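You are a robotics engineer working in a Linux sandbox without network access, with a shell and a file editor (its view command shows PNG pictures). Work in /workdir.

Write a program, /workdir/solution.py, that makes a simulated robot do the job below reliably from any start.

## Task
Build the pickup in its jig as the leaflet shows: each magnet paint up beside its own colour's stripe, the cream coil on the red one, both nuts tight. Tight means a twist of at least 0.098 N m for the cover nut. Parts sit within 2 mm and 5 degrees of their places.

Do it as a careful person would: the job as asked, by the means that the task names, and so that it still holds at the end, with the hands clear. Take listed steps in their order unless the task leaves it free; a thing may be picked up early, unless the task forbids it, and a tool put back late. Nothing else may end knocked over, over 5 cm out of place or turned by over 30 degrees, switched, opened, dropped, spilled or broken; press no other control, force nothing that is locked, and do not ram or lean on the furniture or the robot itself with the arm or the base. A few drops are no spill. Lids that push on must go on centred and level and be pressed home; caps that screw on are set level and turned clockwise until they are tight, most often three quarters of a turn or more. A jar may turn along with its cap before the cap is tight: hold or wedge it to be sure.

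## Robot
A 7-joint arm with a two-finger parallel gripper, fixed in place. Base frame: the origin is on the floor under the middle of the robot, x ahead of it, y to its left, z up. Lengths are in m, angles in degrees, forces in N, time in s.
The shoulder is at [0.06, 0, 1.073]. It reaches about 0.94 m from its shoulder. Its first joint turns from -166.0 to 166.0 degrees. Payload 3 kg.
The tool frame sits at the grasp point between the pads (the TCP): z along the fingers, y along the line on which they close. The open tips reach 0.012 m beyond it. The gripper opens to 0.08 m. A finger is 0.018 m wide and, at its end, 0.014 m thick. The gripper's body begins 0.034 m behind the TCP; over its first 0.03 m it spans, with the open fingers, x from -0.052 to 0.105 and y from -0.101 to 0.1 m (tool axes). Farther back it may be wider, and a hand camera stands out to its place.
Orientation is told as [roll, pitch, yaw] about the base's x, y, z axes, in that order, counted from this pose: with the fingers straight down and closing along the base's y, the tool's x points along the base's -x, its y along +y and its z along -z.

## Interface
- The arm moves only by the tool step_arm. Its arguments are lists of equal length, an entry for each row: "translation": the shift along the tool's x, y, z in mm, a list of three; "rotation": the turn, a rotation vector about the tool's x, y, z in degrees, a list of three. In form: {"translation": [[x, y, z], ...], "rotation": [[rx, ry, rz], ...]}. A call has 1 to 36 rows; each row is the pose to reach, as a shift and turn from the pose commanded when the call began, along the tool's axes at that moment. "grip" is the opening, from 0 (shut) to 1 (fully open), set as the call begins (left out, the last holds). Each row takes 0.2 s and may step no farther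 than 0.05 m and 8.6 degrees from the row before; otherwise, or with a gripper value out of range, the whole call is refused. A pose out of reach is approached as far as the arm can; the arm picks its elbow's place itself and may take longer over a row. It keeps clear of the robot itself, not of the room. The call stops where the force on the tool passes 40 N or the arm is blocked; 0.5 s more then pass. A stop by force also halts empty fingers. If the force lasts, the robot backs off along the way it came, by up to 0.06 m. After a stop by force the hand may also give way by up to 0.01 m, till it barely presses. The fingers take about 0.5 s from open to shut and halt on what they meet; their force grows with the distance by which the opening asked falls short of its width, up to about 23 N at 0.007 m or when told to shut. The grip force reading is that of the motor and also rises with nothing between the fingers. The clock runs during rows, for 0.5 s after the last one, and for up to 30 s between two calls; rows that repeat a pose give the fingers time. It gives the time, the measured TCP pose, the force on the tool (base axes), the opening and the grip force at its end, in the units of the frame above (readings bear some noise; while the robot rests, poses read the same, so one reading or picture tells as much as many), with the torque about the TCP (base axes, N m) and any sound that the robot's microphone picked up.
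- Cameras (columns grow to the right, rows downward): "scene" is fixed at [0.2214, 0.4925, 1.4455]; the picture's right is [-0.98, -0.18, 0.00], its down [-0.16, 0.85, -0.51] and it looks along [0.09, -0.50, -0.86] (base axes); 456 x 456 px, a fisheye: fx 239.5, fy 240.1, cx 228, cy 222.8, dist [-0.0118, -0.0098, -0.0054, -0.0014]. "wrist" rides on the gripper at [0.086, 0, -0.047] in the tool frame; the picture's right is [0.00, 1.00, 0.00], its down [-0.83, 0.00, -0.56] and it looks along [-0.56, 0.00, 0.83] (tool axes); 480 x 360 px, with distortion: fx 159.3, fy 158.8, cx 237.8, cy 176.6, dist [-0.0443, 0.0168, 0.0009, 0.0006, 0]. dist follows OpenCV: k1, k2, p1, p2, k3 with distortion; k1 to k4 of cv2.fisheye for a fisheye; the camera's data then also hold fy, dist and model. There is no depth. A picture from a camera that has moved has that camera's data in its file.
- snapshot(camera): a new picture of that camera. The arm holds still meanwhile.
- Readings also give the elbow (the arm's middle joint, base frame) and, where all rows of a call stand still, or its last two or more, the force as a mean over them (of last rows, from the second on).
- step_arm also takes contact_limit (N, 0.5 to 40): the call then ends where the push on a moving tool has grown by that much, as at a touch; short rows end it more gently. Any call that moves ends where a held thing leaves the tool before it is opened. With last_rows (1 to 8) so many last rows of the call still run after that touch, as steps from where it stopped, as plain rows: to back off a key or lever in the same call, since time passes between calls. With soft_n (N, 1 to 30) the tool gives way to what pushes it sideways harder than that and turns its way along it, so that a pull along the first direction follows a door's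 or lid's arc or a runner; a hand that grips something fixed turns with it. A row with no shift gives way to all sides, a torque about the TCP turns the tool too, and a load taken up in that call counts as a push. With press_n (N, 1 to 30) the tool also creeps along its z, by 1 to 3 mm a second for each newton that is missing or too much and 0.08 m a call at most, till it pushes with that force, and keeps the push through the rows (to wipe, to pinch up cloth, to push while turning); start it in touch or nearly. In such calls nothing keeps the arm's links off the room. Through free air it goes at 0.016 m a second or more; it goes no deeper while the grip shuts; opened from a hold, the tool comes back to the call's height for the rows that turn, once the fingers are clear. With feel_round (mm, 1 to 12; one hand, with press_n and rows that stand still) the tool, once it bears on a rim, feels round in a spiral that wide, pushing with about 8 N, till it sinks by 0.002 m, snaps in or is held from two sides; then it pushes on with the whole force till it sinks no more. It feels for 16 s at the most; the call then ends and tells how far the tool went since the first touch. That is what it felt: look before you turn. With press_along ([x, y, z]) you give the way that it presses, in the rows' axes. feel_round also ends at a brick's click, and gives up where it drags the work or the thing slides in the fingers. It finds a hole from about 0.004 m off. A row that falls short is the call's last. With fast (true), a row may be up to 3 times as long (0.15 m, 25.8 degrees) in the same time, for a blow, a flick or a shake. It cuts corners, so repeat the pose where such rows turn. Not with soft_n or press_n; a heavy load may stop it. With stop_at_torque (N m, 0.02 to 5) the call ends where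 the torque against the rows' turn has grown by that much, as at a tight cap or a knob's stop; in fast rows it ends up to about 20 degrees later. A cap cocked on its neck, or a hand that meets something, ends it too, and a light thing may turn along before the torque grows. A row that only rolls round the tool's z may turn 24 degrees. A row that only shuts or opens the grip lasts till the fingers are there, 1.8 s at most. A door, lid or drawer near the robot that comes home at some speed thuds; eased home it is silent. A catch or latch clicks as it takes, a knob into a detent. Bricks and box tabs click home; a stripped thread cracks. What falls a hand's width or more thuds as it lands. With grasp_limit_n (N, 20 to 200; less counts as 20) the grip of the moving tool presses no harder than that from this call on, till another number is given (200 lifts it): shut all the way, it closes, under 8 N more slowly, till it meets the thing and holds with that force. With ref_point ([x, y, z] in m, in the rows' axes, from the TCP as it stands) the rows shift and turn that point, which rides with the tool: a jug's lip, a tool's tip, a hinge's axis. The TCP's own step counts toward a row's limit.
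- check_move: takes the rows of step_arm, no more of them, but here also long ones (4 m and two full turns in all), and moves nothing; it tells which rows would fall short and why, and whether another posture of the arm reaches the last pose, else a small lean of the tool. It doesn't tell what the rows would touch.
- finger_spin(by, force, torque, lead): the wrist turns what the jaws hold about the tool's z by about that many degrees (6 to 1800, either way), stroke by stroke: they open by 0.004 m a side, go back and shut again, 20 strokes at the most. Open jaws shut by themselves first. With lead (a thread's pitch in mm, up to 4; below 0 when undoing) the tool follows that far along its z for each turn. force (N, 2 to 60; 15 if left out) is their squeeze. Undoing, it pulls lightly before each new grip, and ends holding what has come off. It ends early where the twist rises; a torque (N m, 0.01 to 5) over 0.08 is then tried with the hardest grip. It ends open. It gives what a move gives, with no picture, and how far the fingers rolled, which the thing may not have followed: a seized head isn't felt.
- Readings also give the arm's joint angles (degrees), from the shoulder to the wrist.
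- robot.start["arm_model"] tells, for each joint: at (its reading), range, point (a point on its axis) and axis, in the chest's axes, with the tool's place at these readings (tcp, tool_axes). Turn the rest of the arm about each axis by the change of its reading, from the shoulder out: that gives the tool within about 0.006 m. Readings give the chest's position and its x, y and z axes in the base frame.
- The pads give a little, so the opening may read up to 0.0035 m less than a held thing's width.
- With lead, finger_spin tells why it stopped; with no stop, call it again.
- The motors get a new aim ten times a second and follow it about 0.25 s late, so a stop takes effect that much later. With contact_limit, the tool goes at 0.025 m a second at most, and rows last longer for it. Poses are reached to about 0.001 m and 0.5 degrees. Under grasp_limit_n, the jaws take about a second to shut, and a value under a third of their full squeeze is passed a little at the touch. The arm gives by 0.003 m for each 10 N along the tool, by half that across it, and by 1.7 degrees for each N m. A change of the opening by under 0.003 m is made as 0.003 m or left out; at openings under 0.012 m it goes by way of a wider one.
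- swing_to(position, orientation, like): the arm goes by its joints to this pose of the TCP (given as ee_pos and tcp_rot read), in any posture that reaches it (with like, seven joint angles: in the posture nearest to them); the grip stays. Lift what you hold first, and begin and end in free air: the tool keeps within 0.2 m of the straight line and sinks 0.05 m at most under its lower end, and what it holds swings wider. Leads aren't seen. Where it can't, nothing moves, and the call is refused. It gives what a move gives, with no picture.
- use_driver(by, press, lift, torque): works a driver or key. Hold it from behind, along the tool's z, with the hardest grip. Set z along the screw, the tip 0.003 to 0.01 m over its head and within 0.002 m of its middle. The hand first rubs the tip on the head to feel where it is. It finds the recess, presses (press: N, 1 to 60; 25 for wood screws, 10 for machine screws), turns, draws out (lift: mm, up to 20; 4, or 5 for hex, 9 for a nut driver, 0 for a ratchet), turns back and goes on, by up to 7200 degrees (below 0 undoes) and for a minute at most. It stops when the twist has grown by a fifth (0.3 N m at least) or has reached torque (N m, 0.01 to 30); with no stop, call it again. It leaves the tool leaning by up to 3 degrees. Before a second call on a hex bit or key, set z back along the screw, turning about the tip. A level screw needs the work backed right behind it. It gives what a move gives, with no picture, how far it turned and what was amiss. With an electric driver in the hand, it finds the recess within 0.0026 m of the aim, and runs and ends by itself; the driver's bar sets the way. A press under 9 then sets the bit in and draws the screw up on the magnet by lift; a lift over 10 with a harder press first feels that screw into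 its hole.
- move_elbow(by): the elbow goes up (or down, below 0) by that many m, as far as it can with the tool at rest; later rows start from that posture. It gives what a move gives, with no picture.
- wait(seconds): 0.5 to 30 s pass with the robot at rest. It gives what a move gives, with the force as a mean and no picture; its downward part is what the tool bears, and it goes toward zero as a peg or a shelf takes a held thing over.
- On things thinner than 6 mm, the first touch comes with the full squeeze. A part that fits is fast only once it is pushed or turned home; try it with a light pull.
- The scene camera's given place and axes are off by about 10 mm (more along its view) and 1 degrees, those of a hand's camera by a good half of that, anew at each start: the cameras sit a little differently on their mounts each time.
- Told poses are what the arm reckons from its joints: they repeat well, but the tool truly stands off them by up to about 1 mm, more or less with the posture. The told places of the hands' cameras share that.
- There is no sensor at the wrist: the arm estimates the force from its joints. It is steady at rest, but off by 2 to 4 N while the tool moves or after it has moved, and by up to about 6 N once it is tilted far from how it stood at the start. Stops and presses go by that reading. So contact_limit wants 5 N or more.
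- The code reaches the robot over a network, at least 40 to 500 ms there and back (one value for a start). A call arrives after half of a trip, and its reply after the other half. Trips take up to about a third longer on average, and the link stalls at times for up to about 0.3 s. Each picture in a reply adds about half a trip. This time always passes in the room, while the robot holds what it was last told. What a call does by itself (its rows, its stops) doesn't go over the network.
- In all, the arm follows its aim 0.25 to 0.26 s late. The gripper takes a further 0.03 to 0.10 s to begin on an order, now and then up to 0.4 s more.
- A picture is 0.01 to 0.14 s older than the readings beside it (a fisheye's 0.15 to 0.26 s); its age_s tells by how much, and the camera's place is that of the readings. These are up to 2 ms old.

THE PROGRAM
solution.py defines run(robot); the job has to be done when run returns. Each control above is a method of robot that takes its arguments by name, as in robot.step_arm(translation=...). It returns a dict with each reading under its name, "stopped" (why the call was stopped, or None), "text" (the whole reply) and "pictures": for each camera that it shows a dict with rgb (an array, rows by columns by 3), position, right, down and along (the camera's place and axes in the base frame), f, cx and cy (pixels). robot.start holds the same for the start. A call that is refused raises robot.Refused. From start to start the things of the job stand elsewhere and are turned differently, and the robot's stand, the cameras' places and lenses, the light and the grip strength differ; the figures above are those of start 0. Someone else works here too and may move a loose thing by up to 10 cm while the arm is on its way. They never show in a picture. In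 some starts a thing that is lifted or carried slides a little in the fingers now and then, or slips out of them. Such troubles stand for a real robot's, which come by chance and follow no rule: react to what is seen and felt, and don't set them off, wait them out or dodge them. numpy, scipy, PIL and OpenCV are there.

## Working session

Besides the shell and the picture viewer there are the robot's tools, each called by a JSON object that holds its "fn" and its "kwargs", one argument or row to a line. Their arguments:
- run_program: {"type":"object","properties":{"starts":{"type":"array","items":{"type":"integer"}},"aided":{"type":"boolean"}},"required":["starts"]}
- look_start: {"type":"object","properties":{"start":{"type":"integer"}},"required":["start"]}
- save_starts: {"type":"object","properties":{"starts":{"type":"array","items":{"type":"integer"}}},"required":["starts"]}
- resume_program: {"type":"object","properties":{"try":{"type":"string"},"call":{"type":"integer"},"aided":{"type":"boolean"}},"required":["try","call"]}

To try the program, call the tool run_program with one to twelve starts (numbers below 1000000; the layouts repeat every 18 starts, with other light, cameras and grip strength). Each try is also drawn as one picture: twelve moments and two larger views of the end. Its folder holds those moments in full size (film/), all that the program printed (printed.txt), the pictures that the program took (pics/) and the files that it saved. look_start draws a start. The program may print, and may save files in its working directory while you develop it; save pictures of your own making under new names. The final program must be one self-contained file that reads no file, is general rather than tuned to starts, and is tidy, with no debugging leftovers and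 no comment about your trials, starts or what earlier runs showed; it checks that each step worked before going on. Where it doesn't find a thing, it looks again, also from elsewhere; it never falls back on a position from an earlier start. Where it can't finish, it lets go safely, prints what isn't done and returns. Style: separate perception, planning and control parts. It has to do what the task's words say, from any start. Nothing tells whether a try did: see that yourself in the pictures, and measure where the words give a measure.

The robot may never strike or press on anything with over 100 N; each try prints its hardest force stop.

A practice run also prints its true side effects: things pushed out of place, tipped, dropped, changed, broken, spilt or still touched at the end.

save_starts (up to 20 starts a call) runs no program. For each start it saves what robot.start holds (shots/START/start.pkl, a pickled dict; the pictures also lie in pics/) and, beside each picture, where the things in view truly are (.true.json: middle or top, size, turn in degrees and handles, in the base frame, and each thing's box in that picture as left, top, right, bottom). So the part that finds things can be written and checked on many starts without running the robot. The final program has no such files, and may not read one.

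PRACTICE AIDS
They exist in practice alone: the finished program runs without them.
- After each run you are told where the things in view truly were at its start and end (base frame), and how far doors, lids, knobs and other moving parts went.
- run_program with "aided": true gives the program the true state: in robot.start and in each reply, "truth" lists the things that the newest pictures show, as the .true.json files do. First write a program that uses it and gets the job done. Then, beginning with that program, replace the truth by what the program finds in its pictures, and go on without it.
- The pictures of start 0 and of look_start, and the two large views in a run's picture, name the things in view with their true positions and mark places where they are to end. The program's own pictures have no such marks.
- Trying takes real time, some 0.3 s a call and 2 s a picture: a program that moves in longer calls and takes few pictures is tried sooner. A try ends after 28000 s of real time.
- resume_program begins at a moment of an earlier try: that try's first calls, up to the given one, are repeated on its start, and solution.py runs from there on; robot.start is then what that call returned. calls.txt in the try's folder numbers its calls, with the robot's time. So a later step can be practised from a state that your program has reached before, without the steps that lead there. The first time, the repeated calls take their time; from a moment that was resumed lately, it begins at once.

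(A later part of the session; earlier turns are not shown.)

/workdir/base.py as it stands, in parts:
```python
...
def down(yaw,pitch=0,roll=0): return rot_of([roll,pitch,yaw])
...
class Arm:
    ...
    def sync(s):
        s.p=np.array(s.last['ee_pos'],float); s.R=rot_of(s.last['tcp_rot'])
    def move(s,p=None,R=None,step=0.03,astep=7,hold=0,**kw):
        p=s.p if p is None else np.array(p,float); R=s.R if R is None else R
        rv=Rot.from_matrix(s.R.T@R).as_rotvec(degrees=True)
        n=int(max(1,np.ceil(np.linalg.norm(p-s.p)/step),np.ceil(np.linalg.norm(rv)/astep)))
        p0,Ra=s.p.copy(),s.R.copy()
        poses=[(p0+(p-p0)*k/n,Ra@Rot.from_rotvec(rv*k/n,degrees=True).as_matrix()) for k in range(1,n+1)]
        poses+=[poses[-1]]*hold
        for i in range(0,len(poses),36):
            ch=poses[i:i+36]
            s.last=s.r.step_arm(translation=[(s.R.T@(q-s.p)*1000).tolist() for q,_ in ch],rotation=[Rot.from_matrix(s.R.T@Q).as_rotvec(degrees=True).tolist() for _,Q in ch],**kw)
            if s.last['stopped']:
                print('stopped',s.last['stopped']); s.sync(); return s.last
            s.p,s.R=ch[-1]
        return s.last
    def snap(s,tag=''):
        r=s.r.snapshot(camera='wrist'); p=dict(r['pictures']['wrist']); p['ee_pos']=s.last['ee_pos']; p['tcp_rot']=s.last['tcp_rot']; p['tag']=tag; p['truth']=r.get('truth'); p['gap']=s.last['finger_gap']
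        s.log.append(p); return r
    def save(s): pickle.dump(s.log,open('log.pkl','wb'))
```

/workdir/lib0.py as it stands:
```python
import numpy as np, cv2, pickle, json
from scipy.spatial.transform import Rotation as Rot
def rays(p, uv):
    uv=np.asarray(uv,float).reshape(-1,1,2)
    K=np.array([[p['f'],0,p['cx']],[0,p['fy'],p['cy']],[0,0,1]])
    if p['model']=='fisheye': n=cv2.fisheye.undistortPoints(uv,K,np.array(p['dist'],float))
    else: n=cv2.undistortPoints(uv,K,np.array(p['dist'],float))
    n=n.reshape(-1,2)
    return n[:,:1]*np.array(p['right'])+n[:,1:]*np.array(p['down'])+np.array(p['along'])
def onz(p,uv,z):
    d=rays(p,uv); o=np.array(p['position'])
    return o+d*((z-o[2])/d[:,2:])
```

View /workdir/v/a.png

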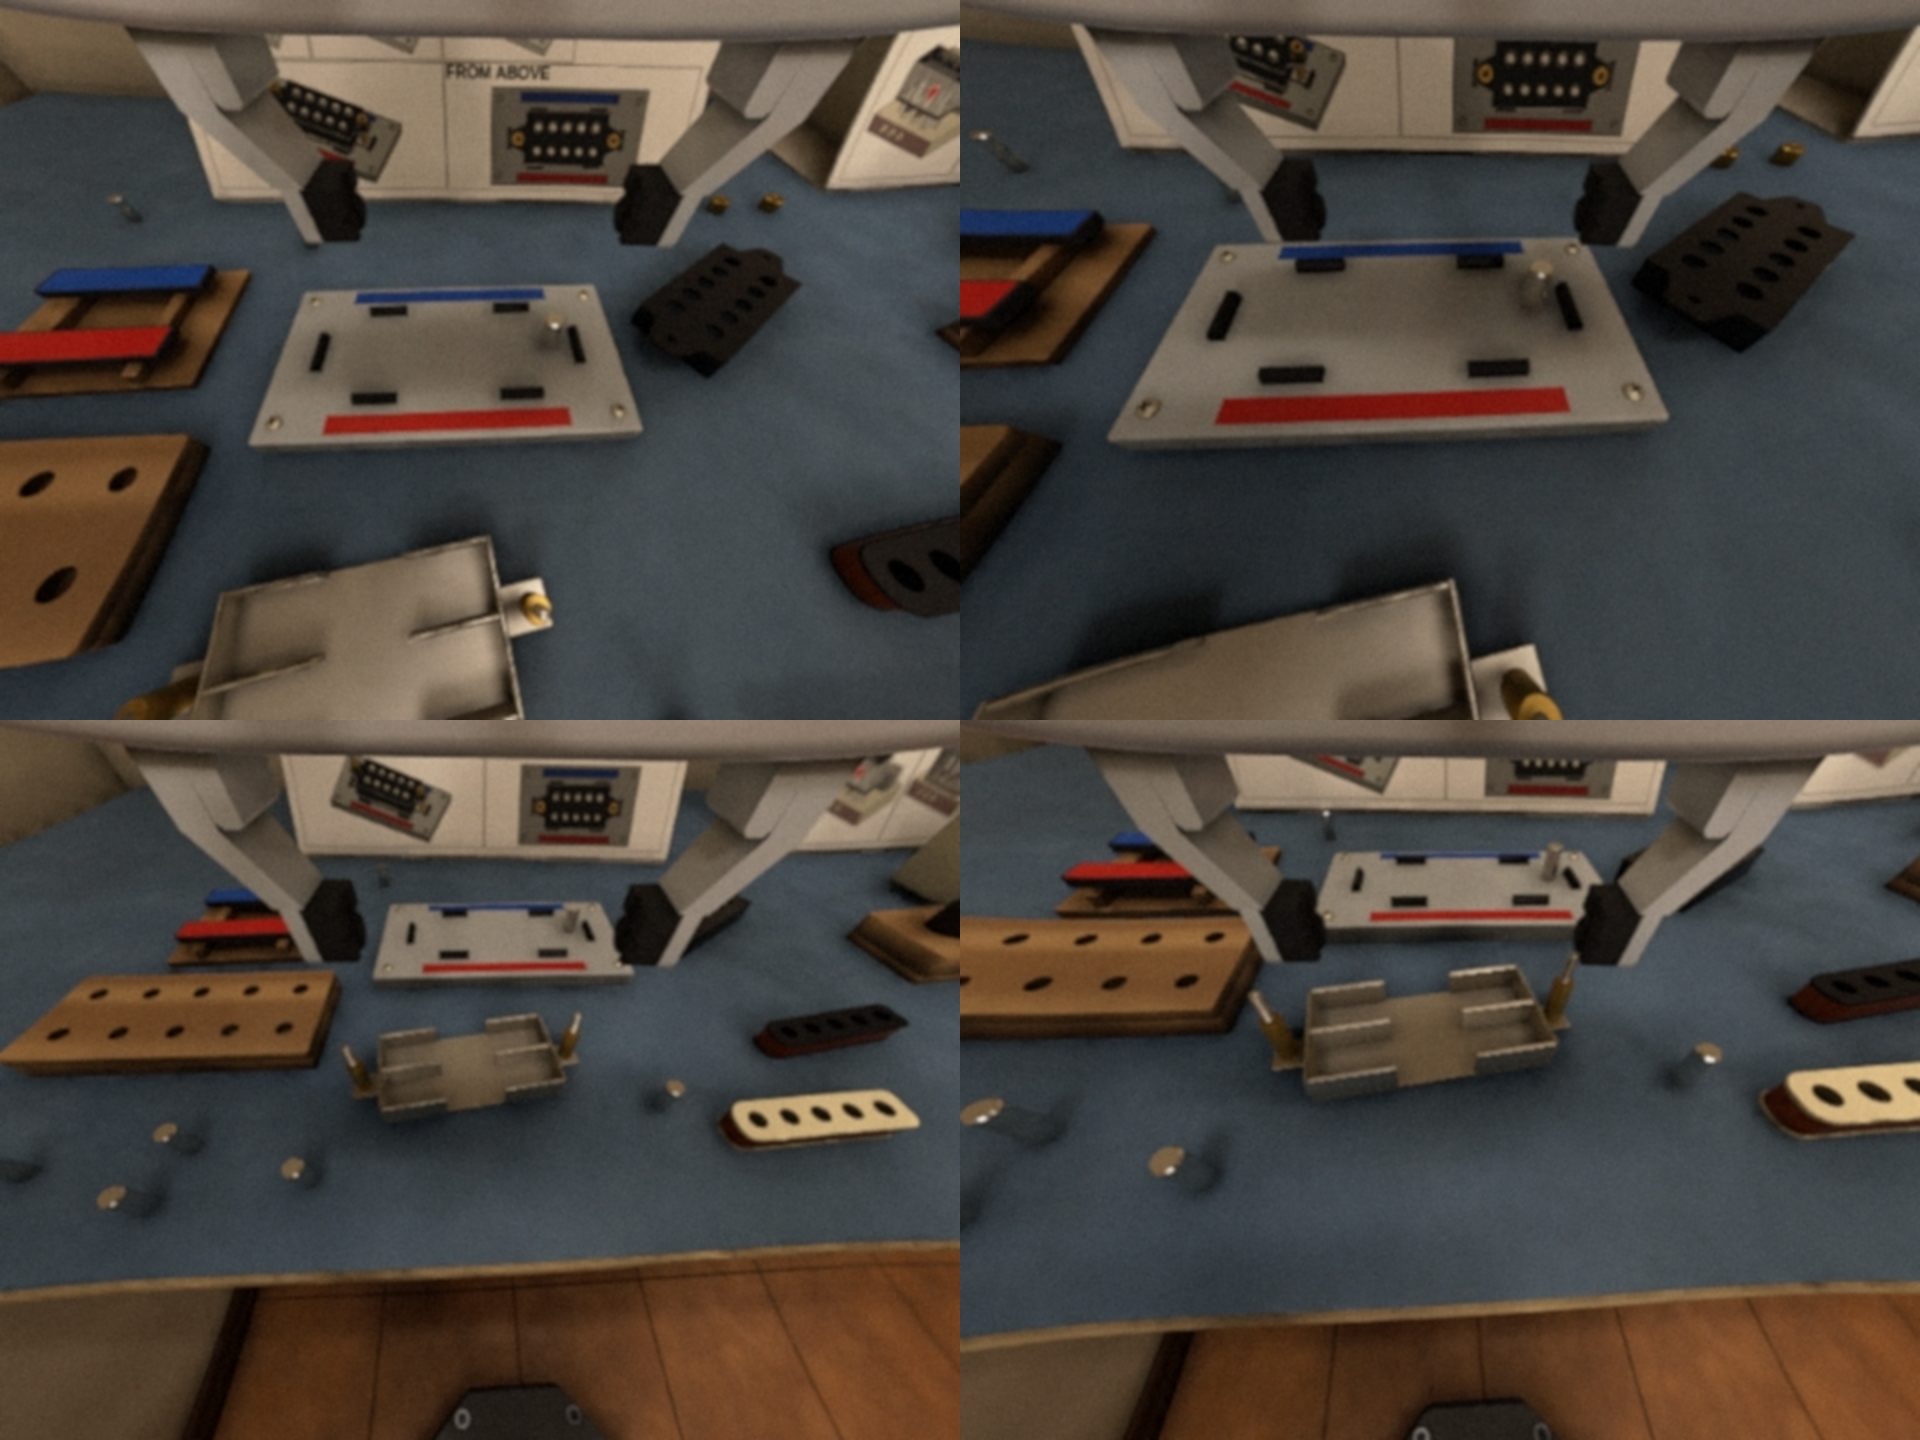

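View /workdir/v/b.png

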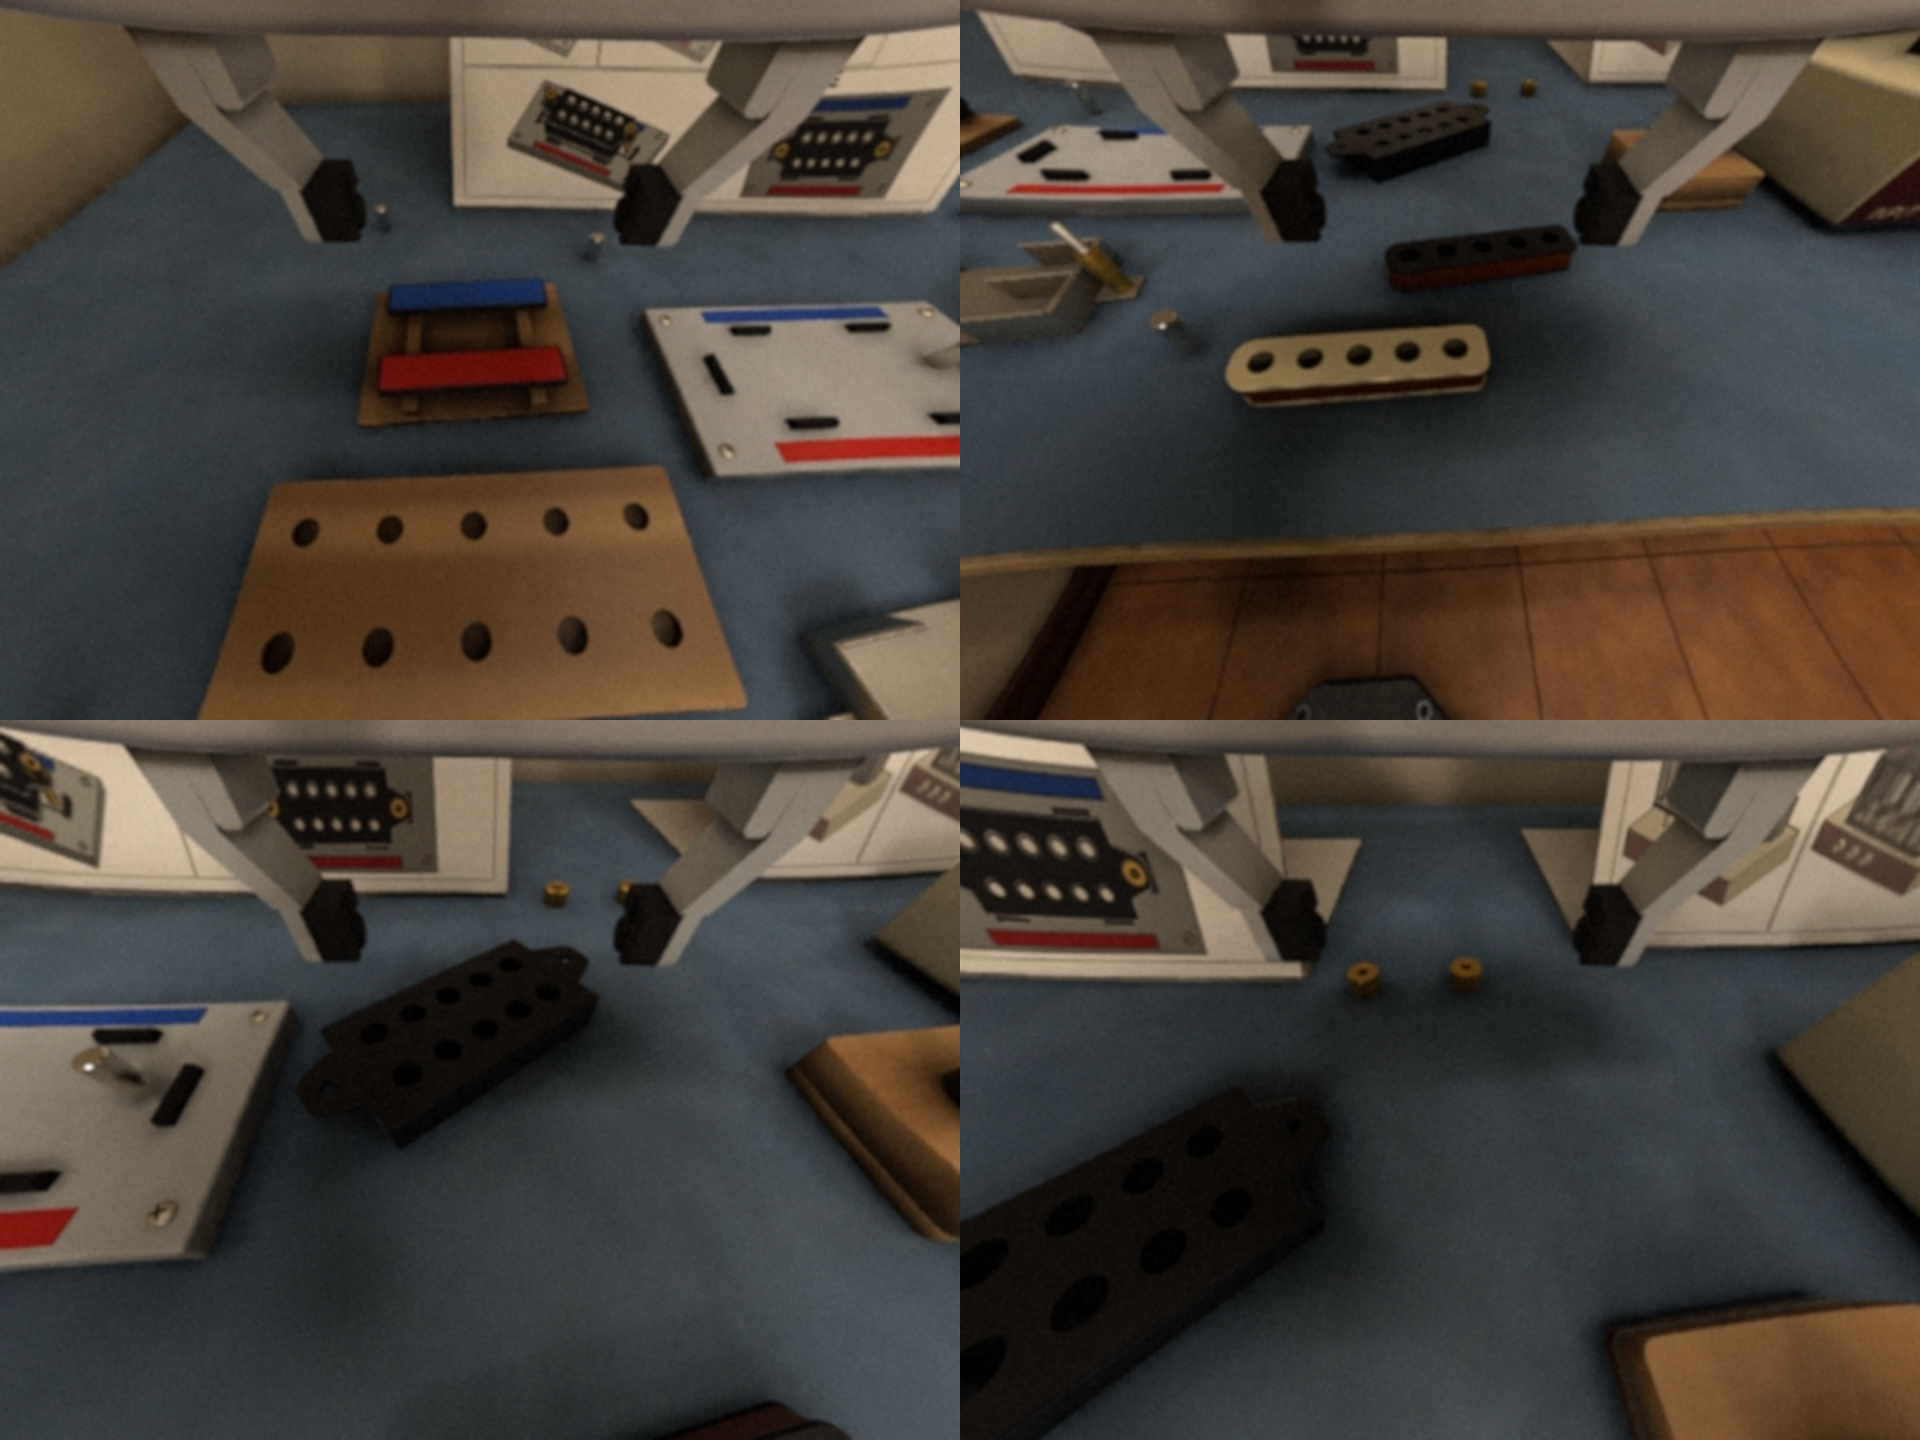

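```bash
cd /workdir; python3 -c "
from PIL import Image
W=Image.new('RGB',(480*4,360*5))
for i in range(18): W.paste(Image.open(f'shots/{i}/pics/000_wrist.png').rotate(180),(480*(i%4),360*(i//4)))
W.paste(Image.open('runs/003_start0/pics/002_wrist.png').rotate(180),(960,1440))
W.save('v/a.png')
"; cat runs/003_start0/pics/002_wrist.json
```

```text
{"position": [0.2376, 0.3433, 1.0466], "right": [-0.6694, 0.7429, -0.0031], "down": [0.6128, 0.5544, 0.5632], "along": [0.4201, 0.3751, -0.8263], "f": 159.3, "cx": 237.8, "cy": 176.6, "fy": 158.8, "dist": [-0.0443, 0.0168, 0.0009, 0.0006, 0], "model": "radial", "age_s": 0.018}
```

View /workdir/v/a.png

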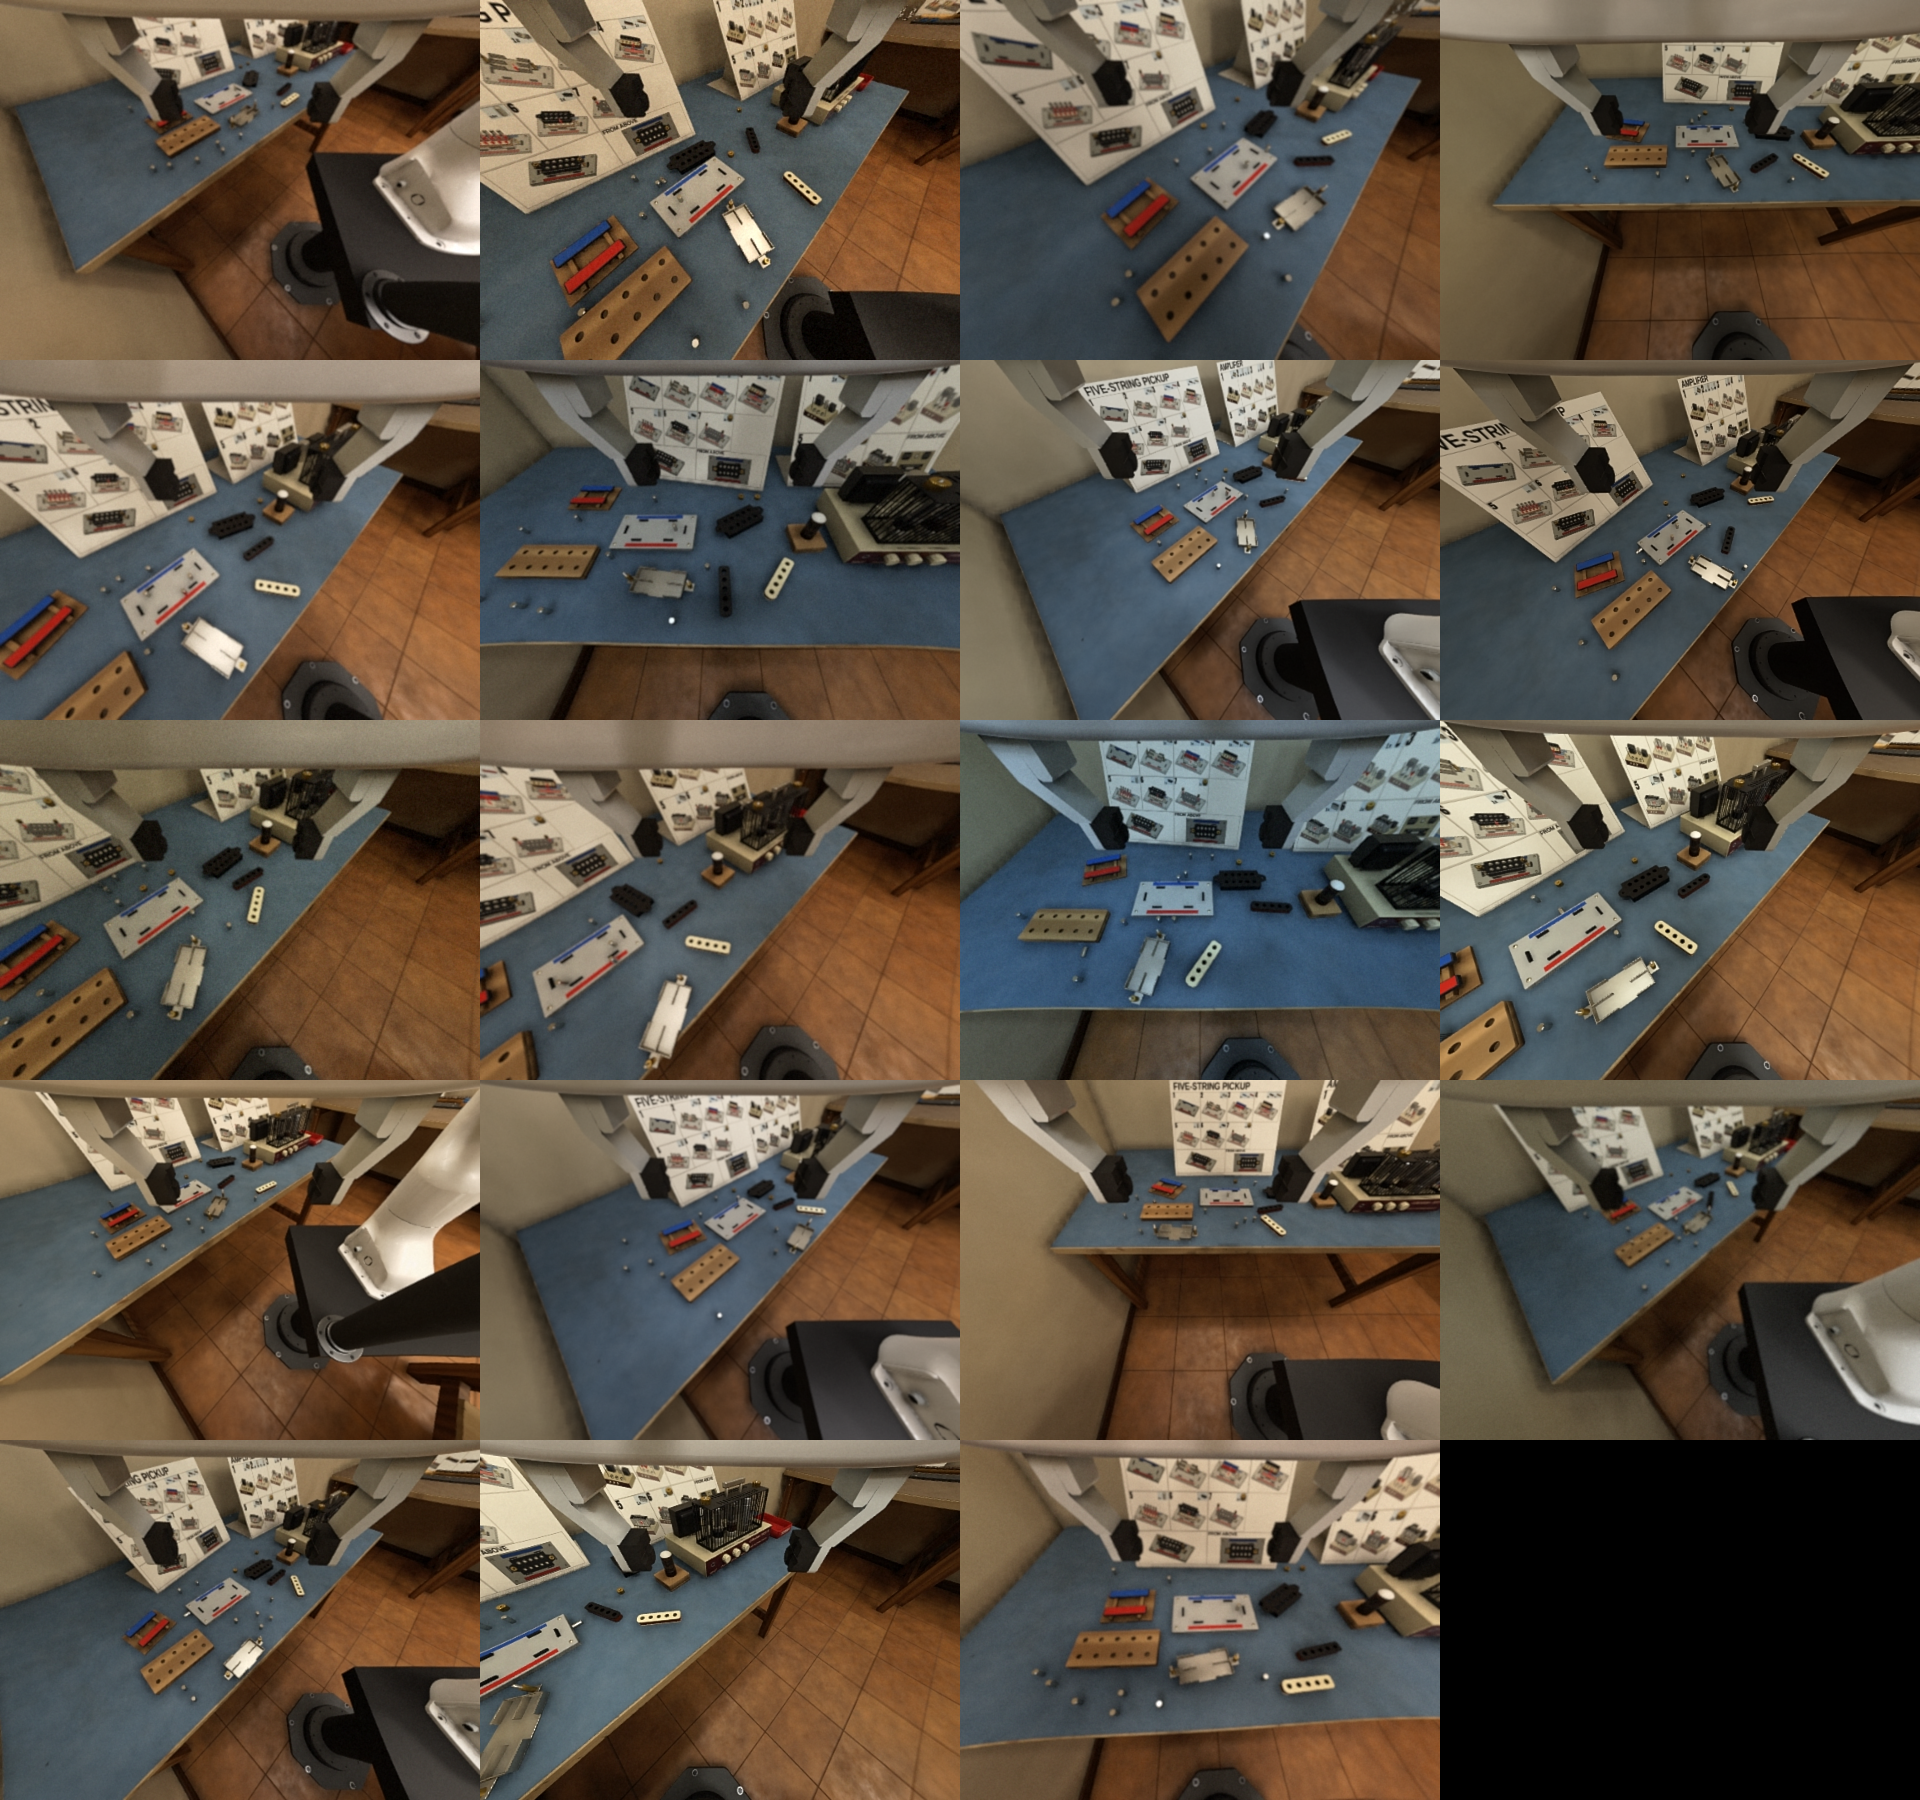

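```bash
cd /workdir; python3 -c "
from lib0 import *
s=pickle.load(open('shots/1/start.pkl','rb')); p=s['pictures']['wrist']
print(onz(p,[(262,162)],0.752))
"
python3 - <<'E'
s=open('/workdir/base.py').read()
s=s.replace("            s.p,s.R=ch[-1]\n","            s.p,s.R=ch[-1]\n            if np.linalg.norm(s.p-s.last['ee_pos'])>0.004: print('short',s.p,s.last['ee_pos']); s.sync()\n")
s+='''
def truth(r):
    t=r.get('truth'); return t if isinstance(t,list) else t['things']
'''
open('/workdir/base.py','w').write(s)
E
cat base.py > solution.py; cat >> solution.py <<'E'
def run(robot):
    a=Arm(robot)
    J=np.array([0.34,0.50]); Y=45
    def view(q,z,yaw,off,tag,pitch=0,roll=0,**kw):
        R=down(yaw)@Rot.from_euler('xyz',[roll,pitch,0],degrees=True).as_matrix()
        d=np.array([np.cos(np.radians(yaw)),np.sin(np.radians(yaw))])
        p=np.r_[np.array(q[:2])+d*off,z]
        if np.linalg.norm(p[:2]-a.p[:2])>0.06 and a.p[2]<0.83: a.move([a.p[0],a.p[1],0.84])
        a.move(p,R,hold=1,**kw); a.snap(tag)
    view(J,0.9,Y,0,'jig')
    for yaw in (Y-90,Y-45,Y,Y+45,Y+90,Y+180):
        view(J,0.81,yaw,0.04,'jig')
        view(J,0.86,yaw,0.0,'jig')
    view(J,0.83,Y,0.0,'jig',pitch=20); view(J,0.83,Y,0.05,'jig',pitch=-20)
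    view(J,0.85,Y,0.03,'jig',roll=20); view(J,0.85,Y,0.03,'jig',roll=-20)
    for g in (0.6,0.3,0.15,0,1): view(J,0.81,Y,-0.06,'fing',grip=g)
    for nm,q,yw,z in (('base',(0.262,0.376),-153,0.80),('cream',(0.36,0.245),34,0.78),('black',(0.523,0.336),7,0.785),('cover',(0.458,0.498),129,0.785),('mag',(0.22,0.652),-42,0.785)):
        y0=(yw-Y+90+90)%180-90+Y   # across
        for yaw in (y0,y0+90 if y0<Y else y0-90):
            view(q,z+0.01,yaw,0.07,nm); view(q,z,yaw,0.02,nm); view(q,z,yaw,-0.03,nm)
    for nm,q in (('nut',(0.467,0.399)),('lying',(0.384,0.561)),('pole',(0.148,0.387))):
        view(q,0.79,Y,0.06,nm); view(q,0.78,Y,0.0,nm)
    a.save()
E
```

```text
[[0.3377635  0.47962074 0.752     ]]
```

{"fn": "run_program", "kwargs": {
  "starts": [1],
  "aided": true
}}

```text
start 1: the program ran to its end; ended at 182 s after 131 calls; force stops 0; side effects: none; picture: runs/004_start1/film.png
truly, at the start (base frame, m): baseplate middle [0.262, 0.376, 0.758], turned -153.0 degrees; red magnet middle [0.202, 0.631, 0.757], turned -42.0 degrees; cream coil middle [0.36, 0.245, 0.747], turned 34.0 degrees; blue magnet middle [0.238, 0.672, 0.757], turned -42.0 degrees; black coil middle [0.523, 0.336, 0.747], turned -173.0 degrees; pole piece middle [0.148, 0.387, 0.75], turned -150.0 degrees; pole piece middle [0.385, 0.626, 0.75], turned -118.0 degrees; pole piece middle [0.292, 0.581, 0.75], turned 114.0 degrees; pole piece middle [0.129, 0.772, 0.75], turned 140.0 degrees; pole piece middle [0.369, 0.567, 0.75], turned -177.0 degrees; pole piece middle [0.107, 0.457, 0.75], turned 2.0 degrees; pole piece middle [0.325, 0.508, 0.762], turned 40.0 degrees; pole piece middle [0.139, 0.626, 0.75], turned 107.0 degrees; pole piece middle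 [0.384, 0.561, 0.745], turned 139.0 degrees; pickup cover middle [0.458, 0.498, 0.748], turned 129.0 degrees; cover nut middle [0.467, 0.399, 0.745], turned 127.0 degrees
truly, at the end (base frame, m): baseplate middle [0.262, 0.376, 0.758], turned -153.0 degrees; red magnet middle [0.202, 0.631, 0.757], turned -42.0 degrees; cream coil middle [0.36, 0.245, 0.747], turned 34.0 degrees; blue magnet middle [0.238, 0.672, 0.757], turned -42.0 degrees; black coil middle [0.523, 0.336, 0.747], turned -173.0 degrees; pole piece middle [0.148, 0.387, 0.75], turned -150.0 degrees; pole piece middle [0.385, 0.626, 0.75], turned -118.0 degrees; pole piece middle [0.292, 0.581, 0.75], turned 114.0 degrees; pole piece middle [0.369, 0.567, 0.75], turned -177.0 degrees; pole piece middle [0.107, 0.457, 0.75], turned 2.0 degrees; pole piece middle [0.325, 0.508, 0.762], turned 40.0 degrees; pickup cover middle [0.458, 0.498, 0.748], turned 129.0 degrees; cover nut middle [0.677, 0.363, 0.745], turned 78.0 degrees; pole holder middle [0.147, 0.557, 0.748], turned -45.0 degrees; magnet rest middle [0.22, 0.652, 0.747], turned -42.0 degrees
```

```bash
cd /workdir; cat > sheet.py <<'E'
import sys,pickle,cv2,numpy as np
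def sheet(ims,out,cols=3,scale=1.0,labels=None):
    ims=[cv2.resize(i,None,fx=scale,fy=scale,interpolation=cv2.INTER_CUBIC) for i in ims]
    h=max(i.shape[0] for i in ims); w=max(i.shape[1] for i in ims); rows=-(-len(ims)//cols)
    W=np.zeros((rows*h,cols*w,3),np.uint8)
    for k,i in enumerate(ims):
        if i.ndim==2: i=np.dstack([i]*3)
        i=np.ascontiguousarray(i)
        if labels: cv2.putText(i,str(labels[k]),(4,16),0,0.5,(255,255,0),1,cv2.LINE_AA)
        W[k//cols*h:k//cols*h+i.shape[0],k%cols*w:k%cols*w+i.shape[1]]=i
    cv2.imwrite(out,W[...,::-1])
if __name__=='__main__':
    L=pickle.load(open(sys.argv[1],'rb')); idx=eval(sys.argv[2])
    sheet([L[i]['rgb'][::-1,::-1] for i in idx],sys.argv[3],int(sys.argv[4]),float(sys.argv[5]),[f"{i} {L[i]['tag']}" for i in idx])
E
python3 sheet.py runs/004_start1/log.pkl 'range(22,34)' v/a.png 3 1.3;  python3 sheet.py runs/004_start1/log.pkl '[34,35,37,40,41,42,43,44,45,46,47,49,52,53,54,55]' v/b.png 4 1
```

```text
(no output)
```

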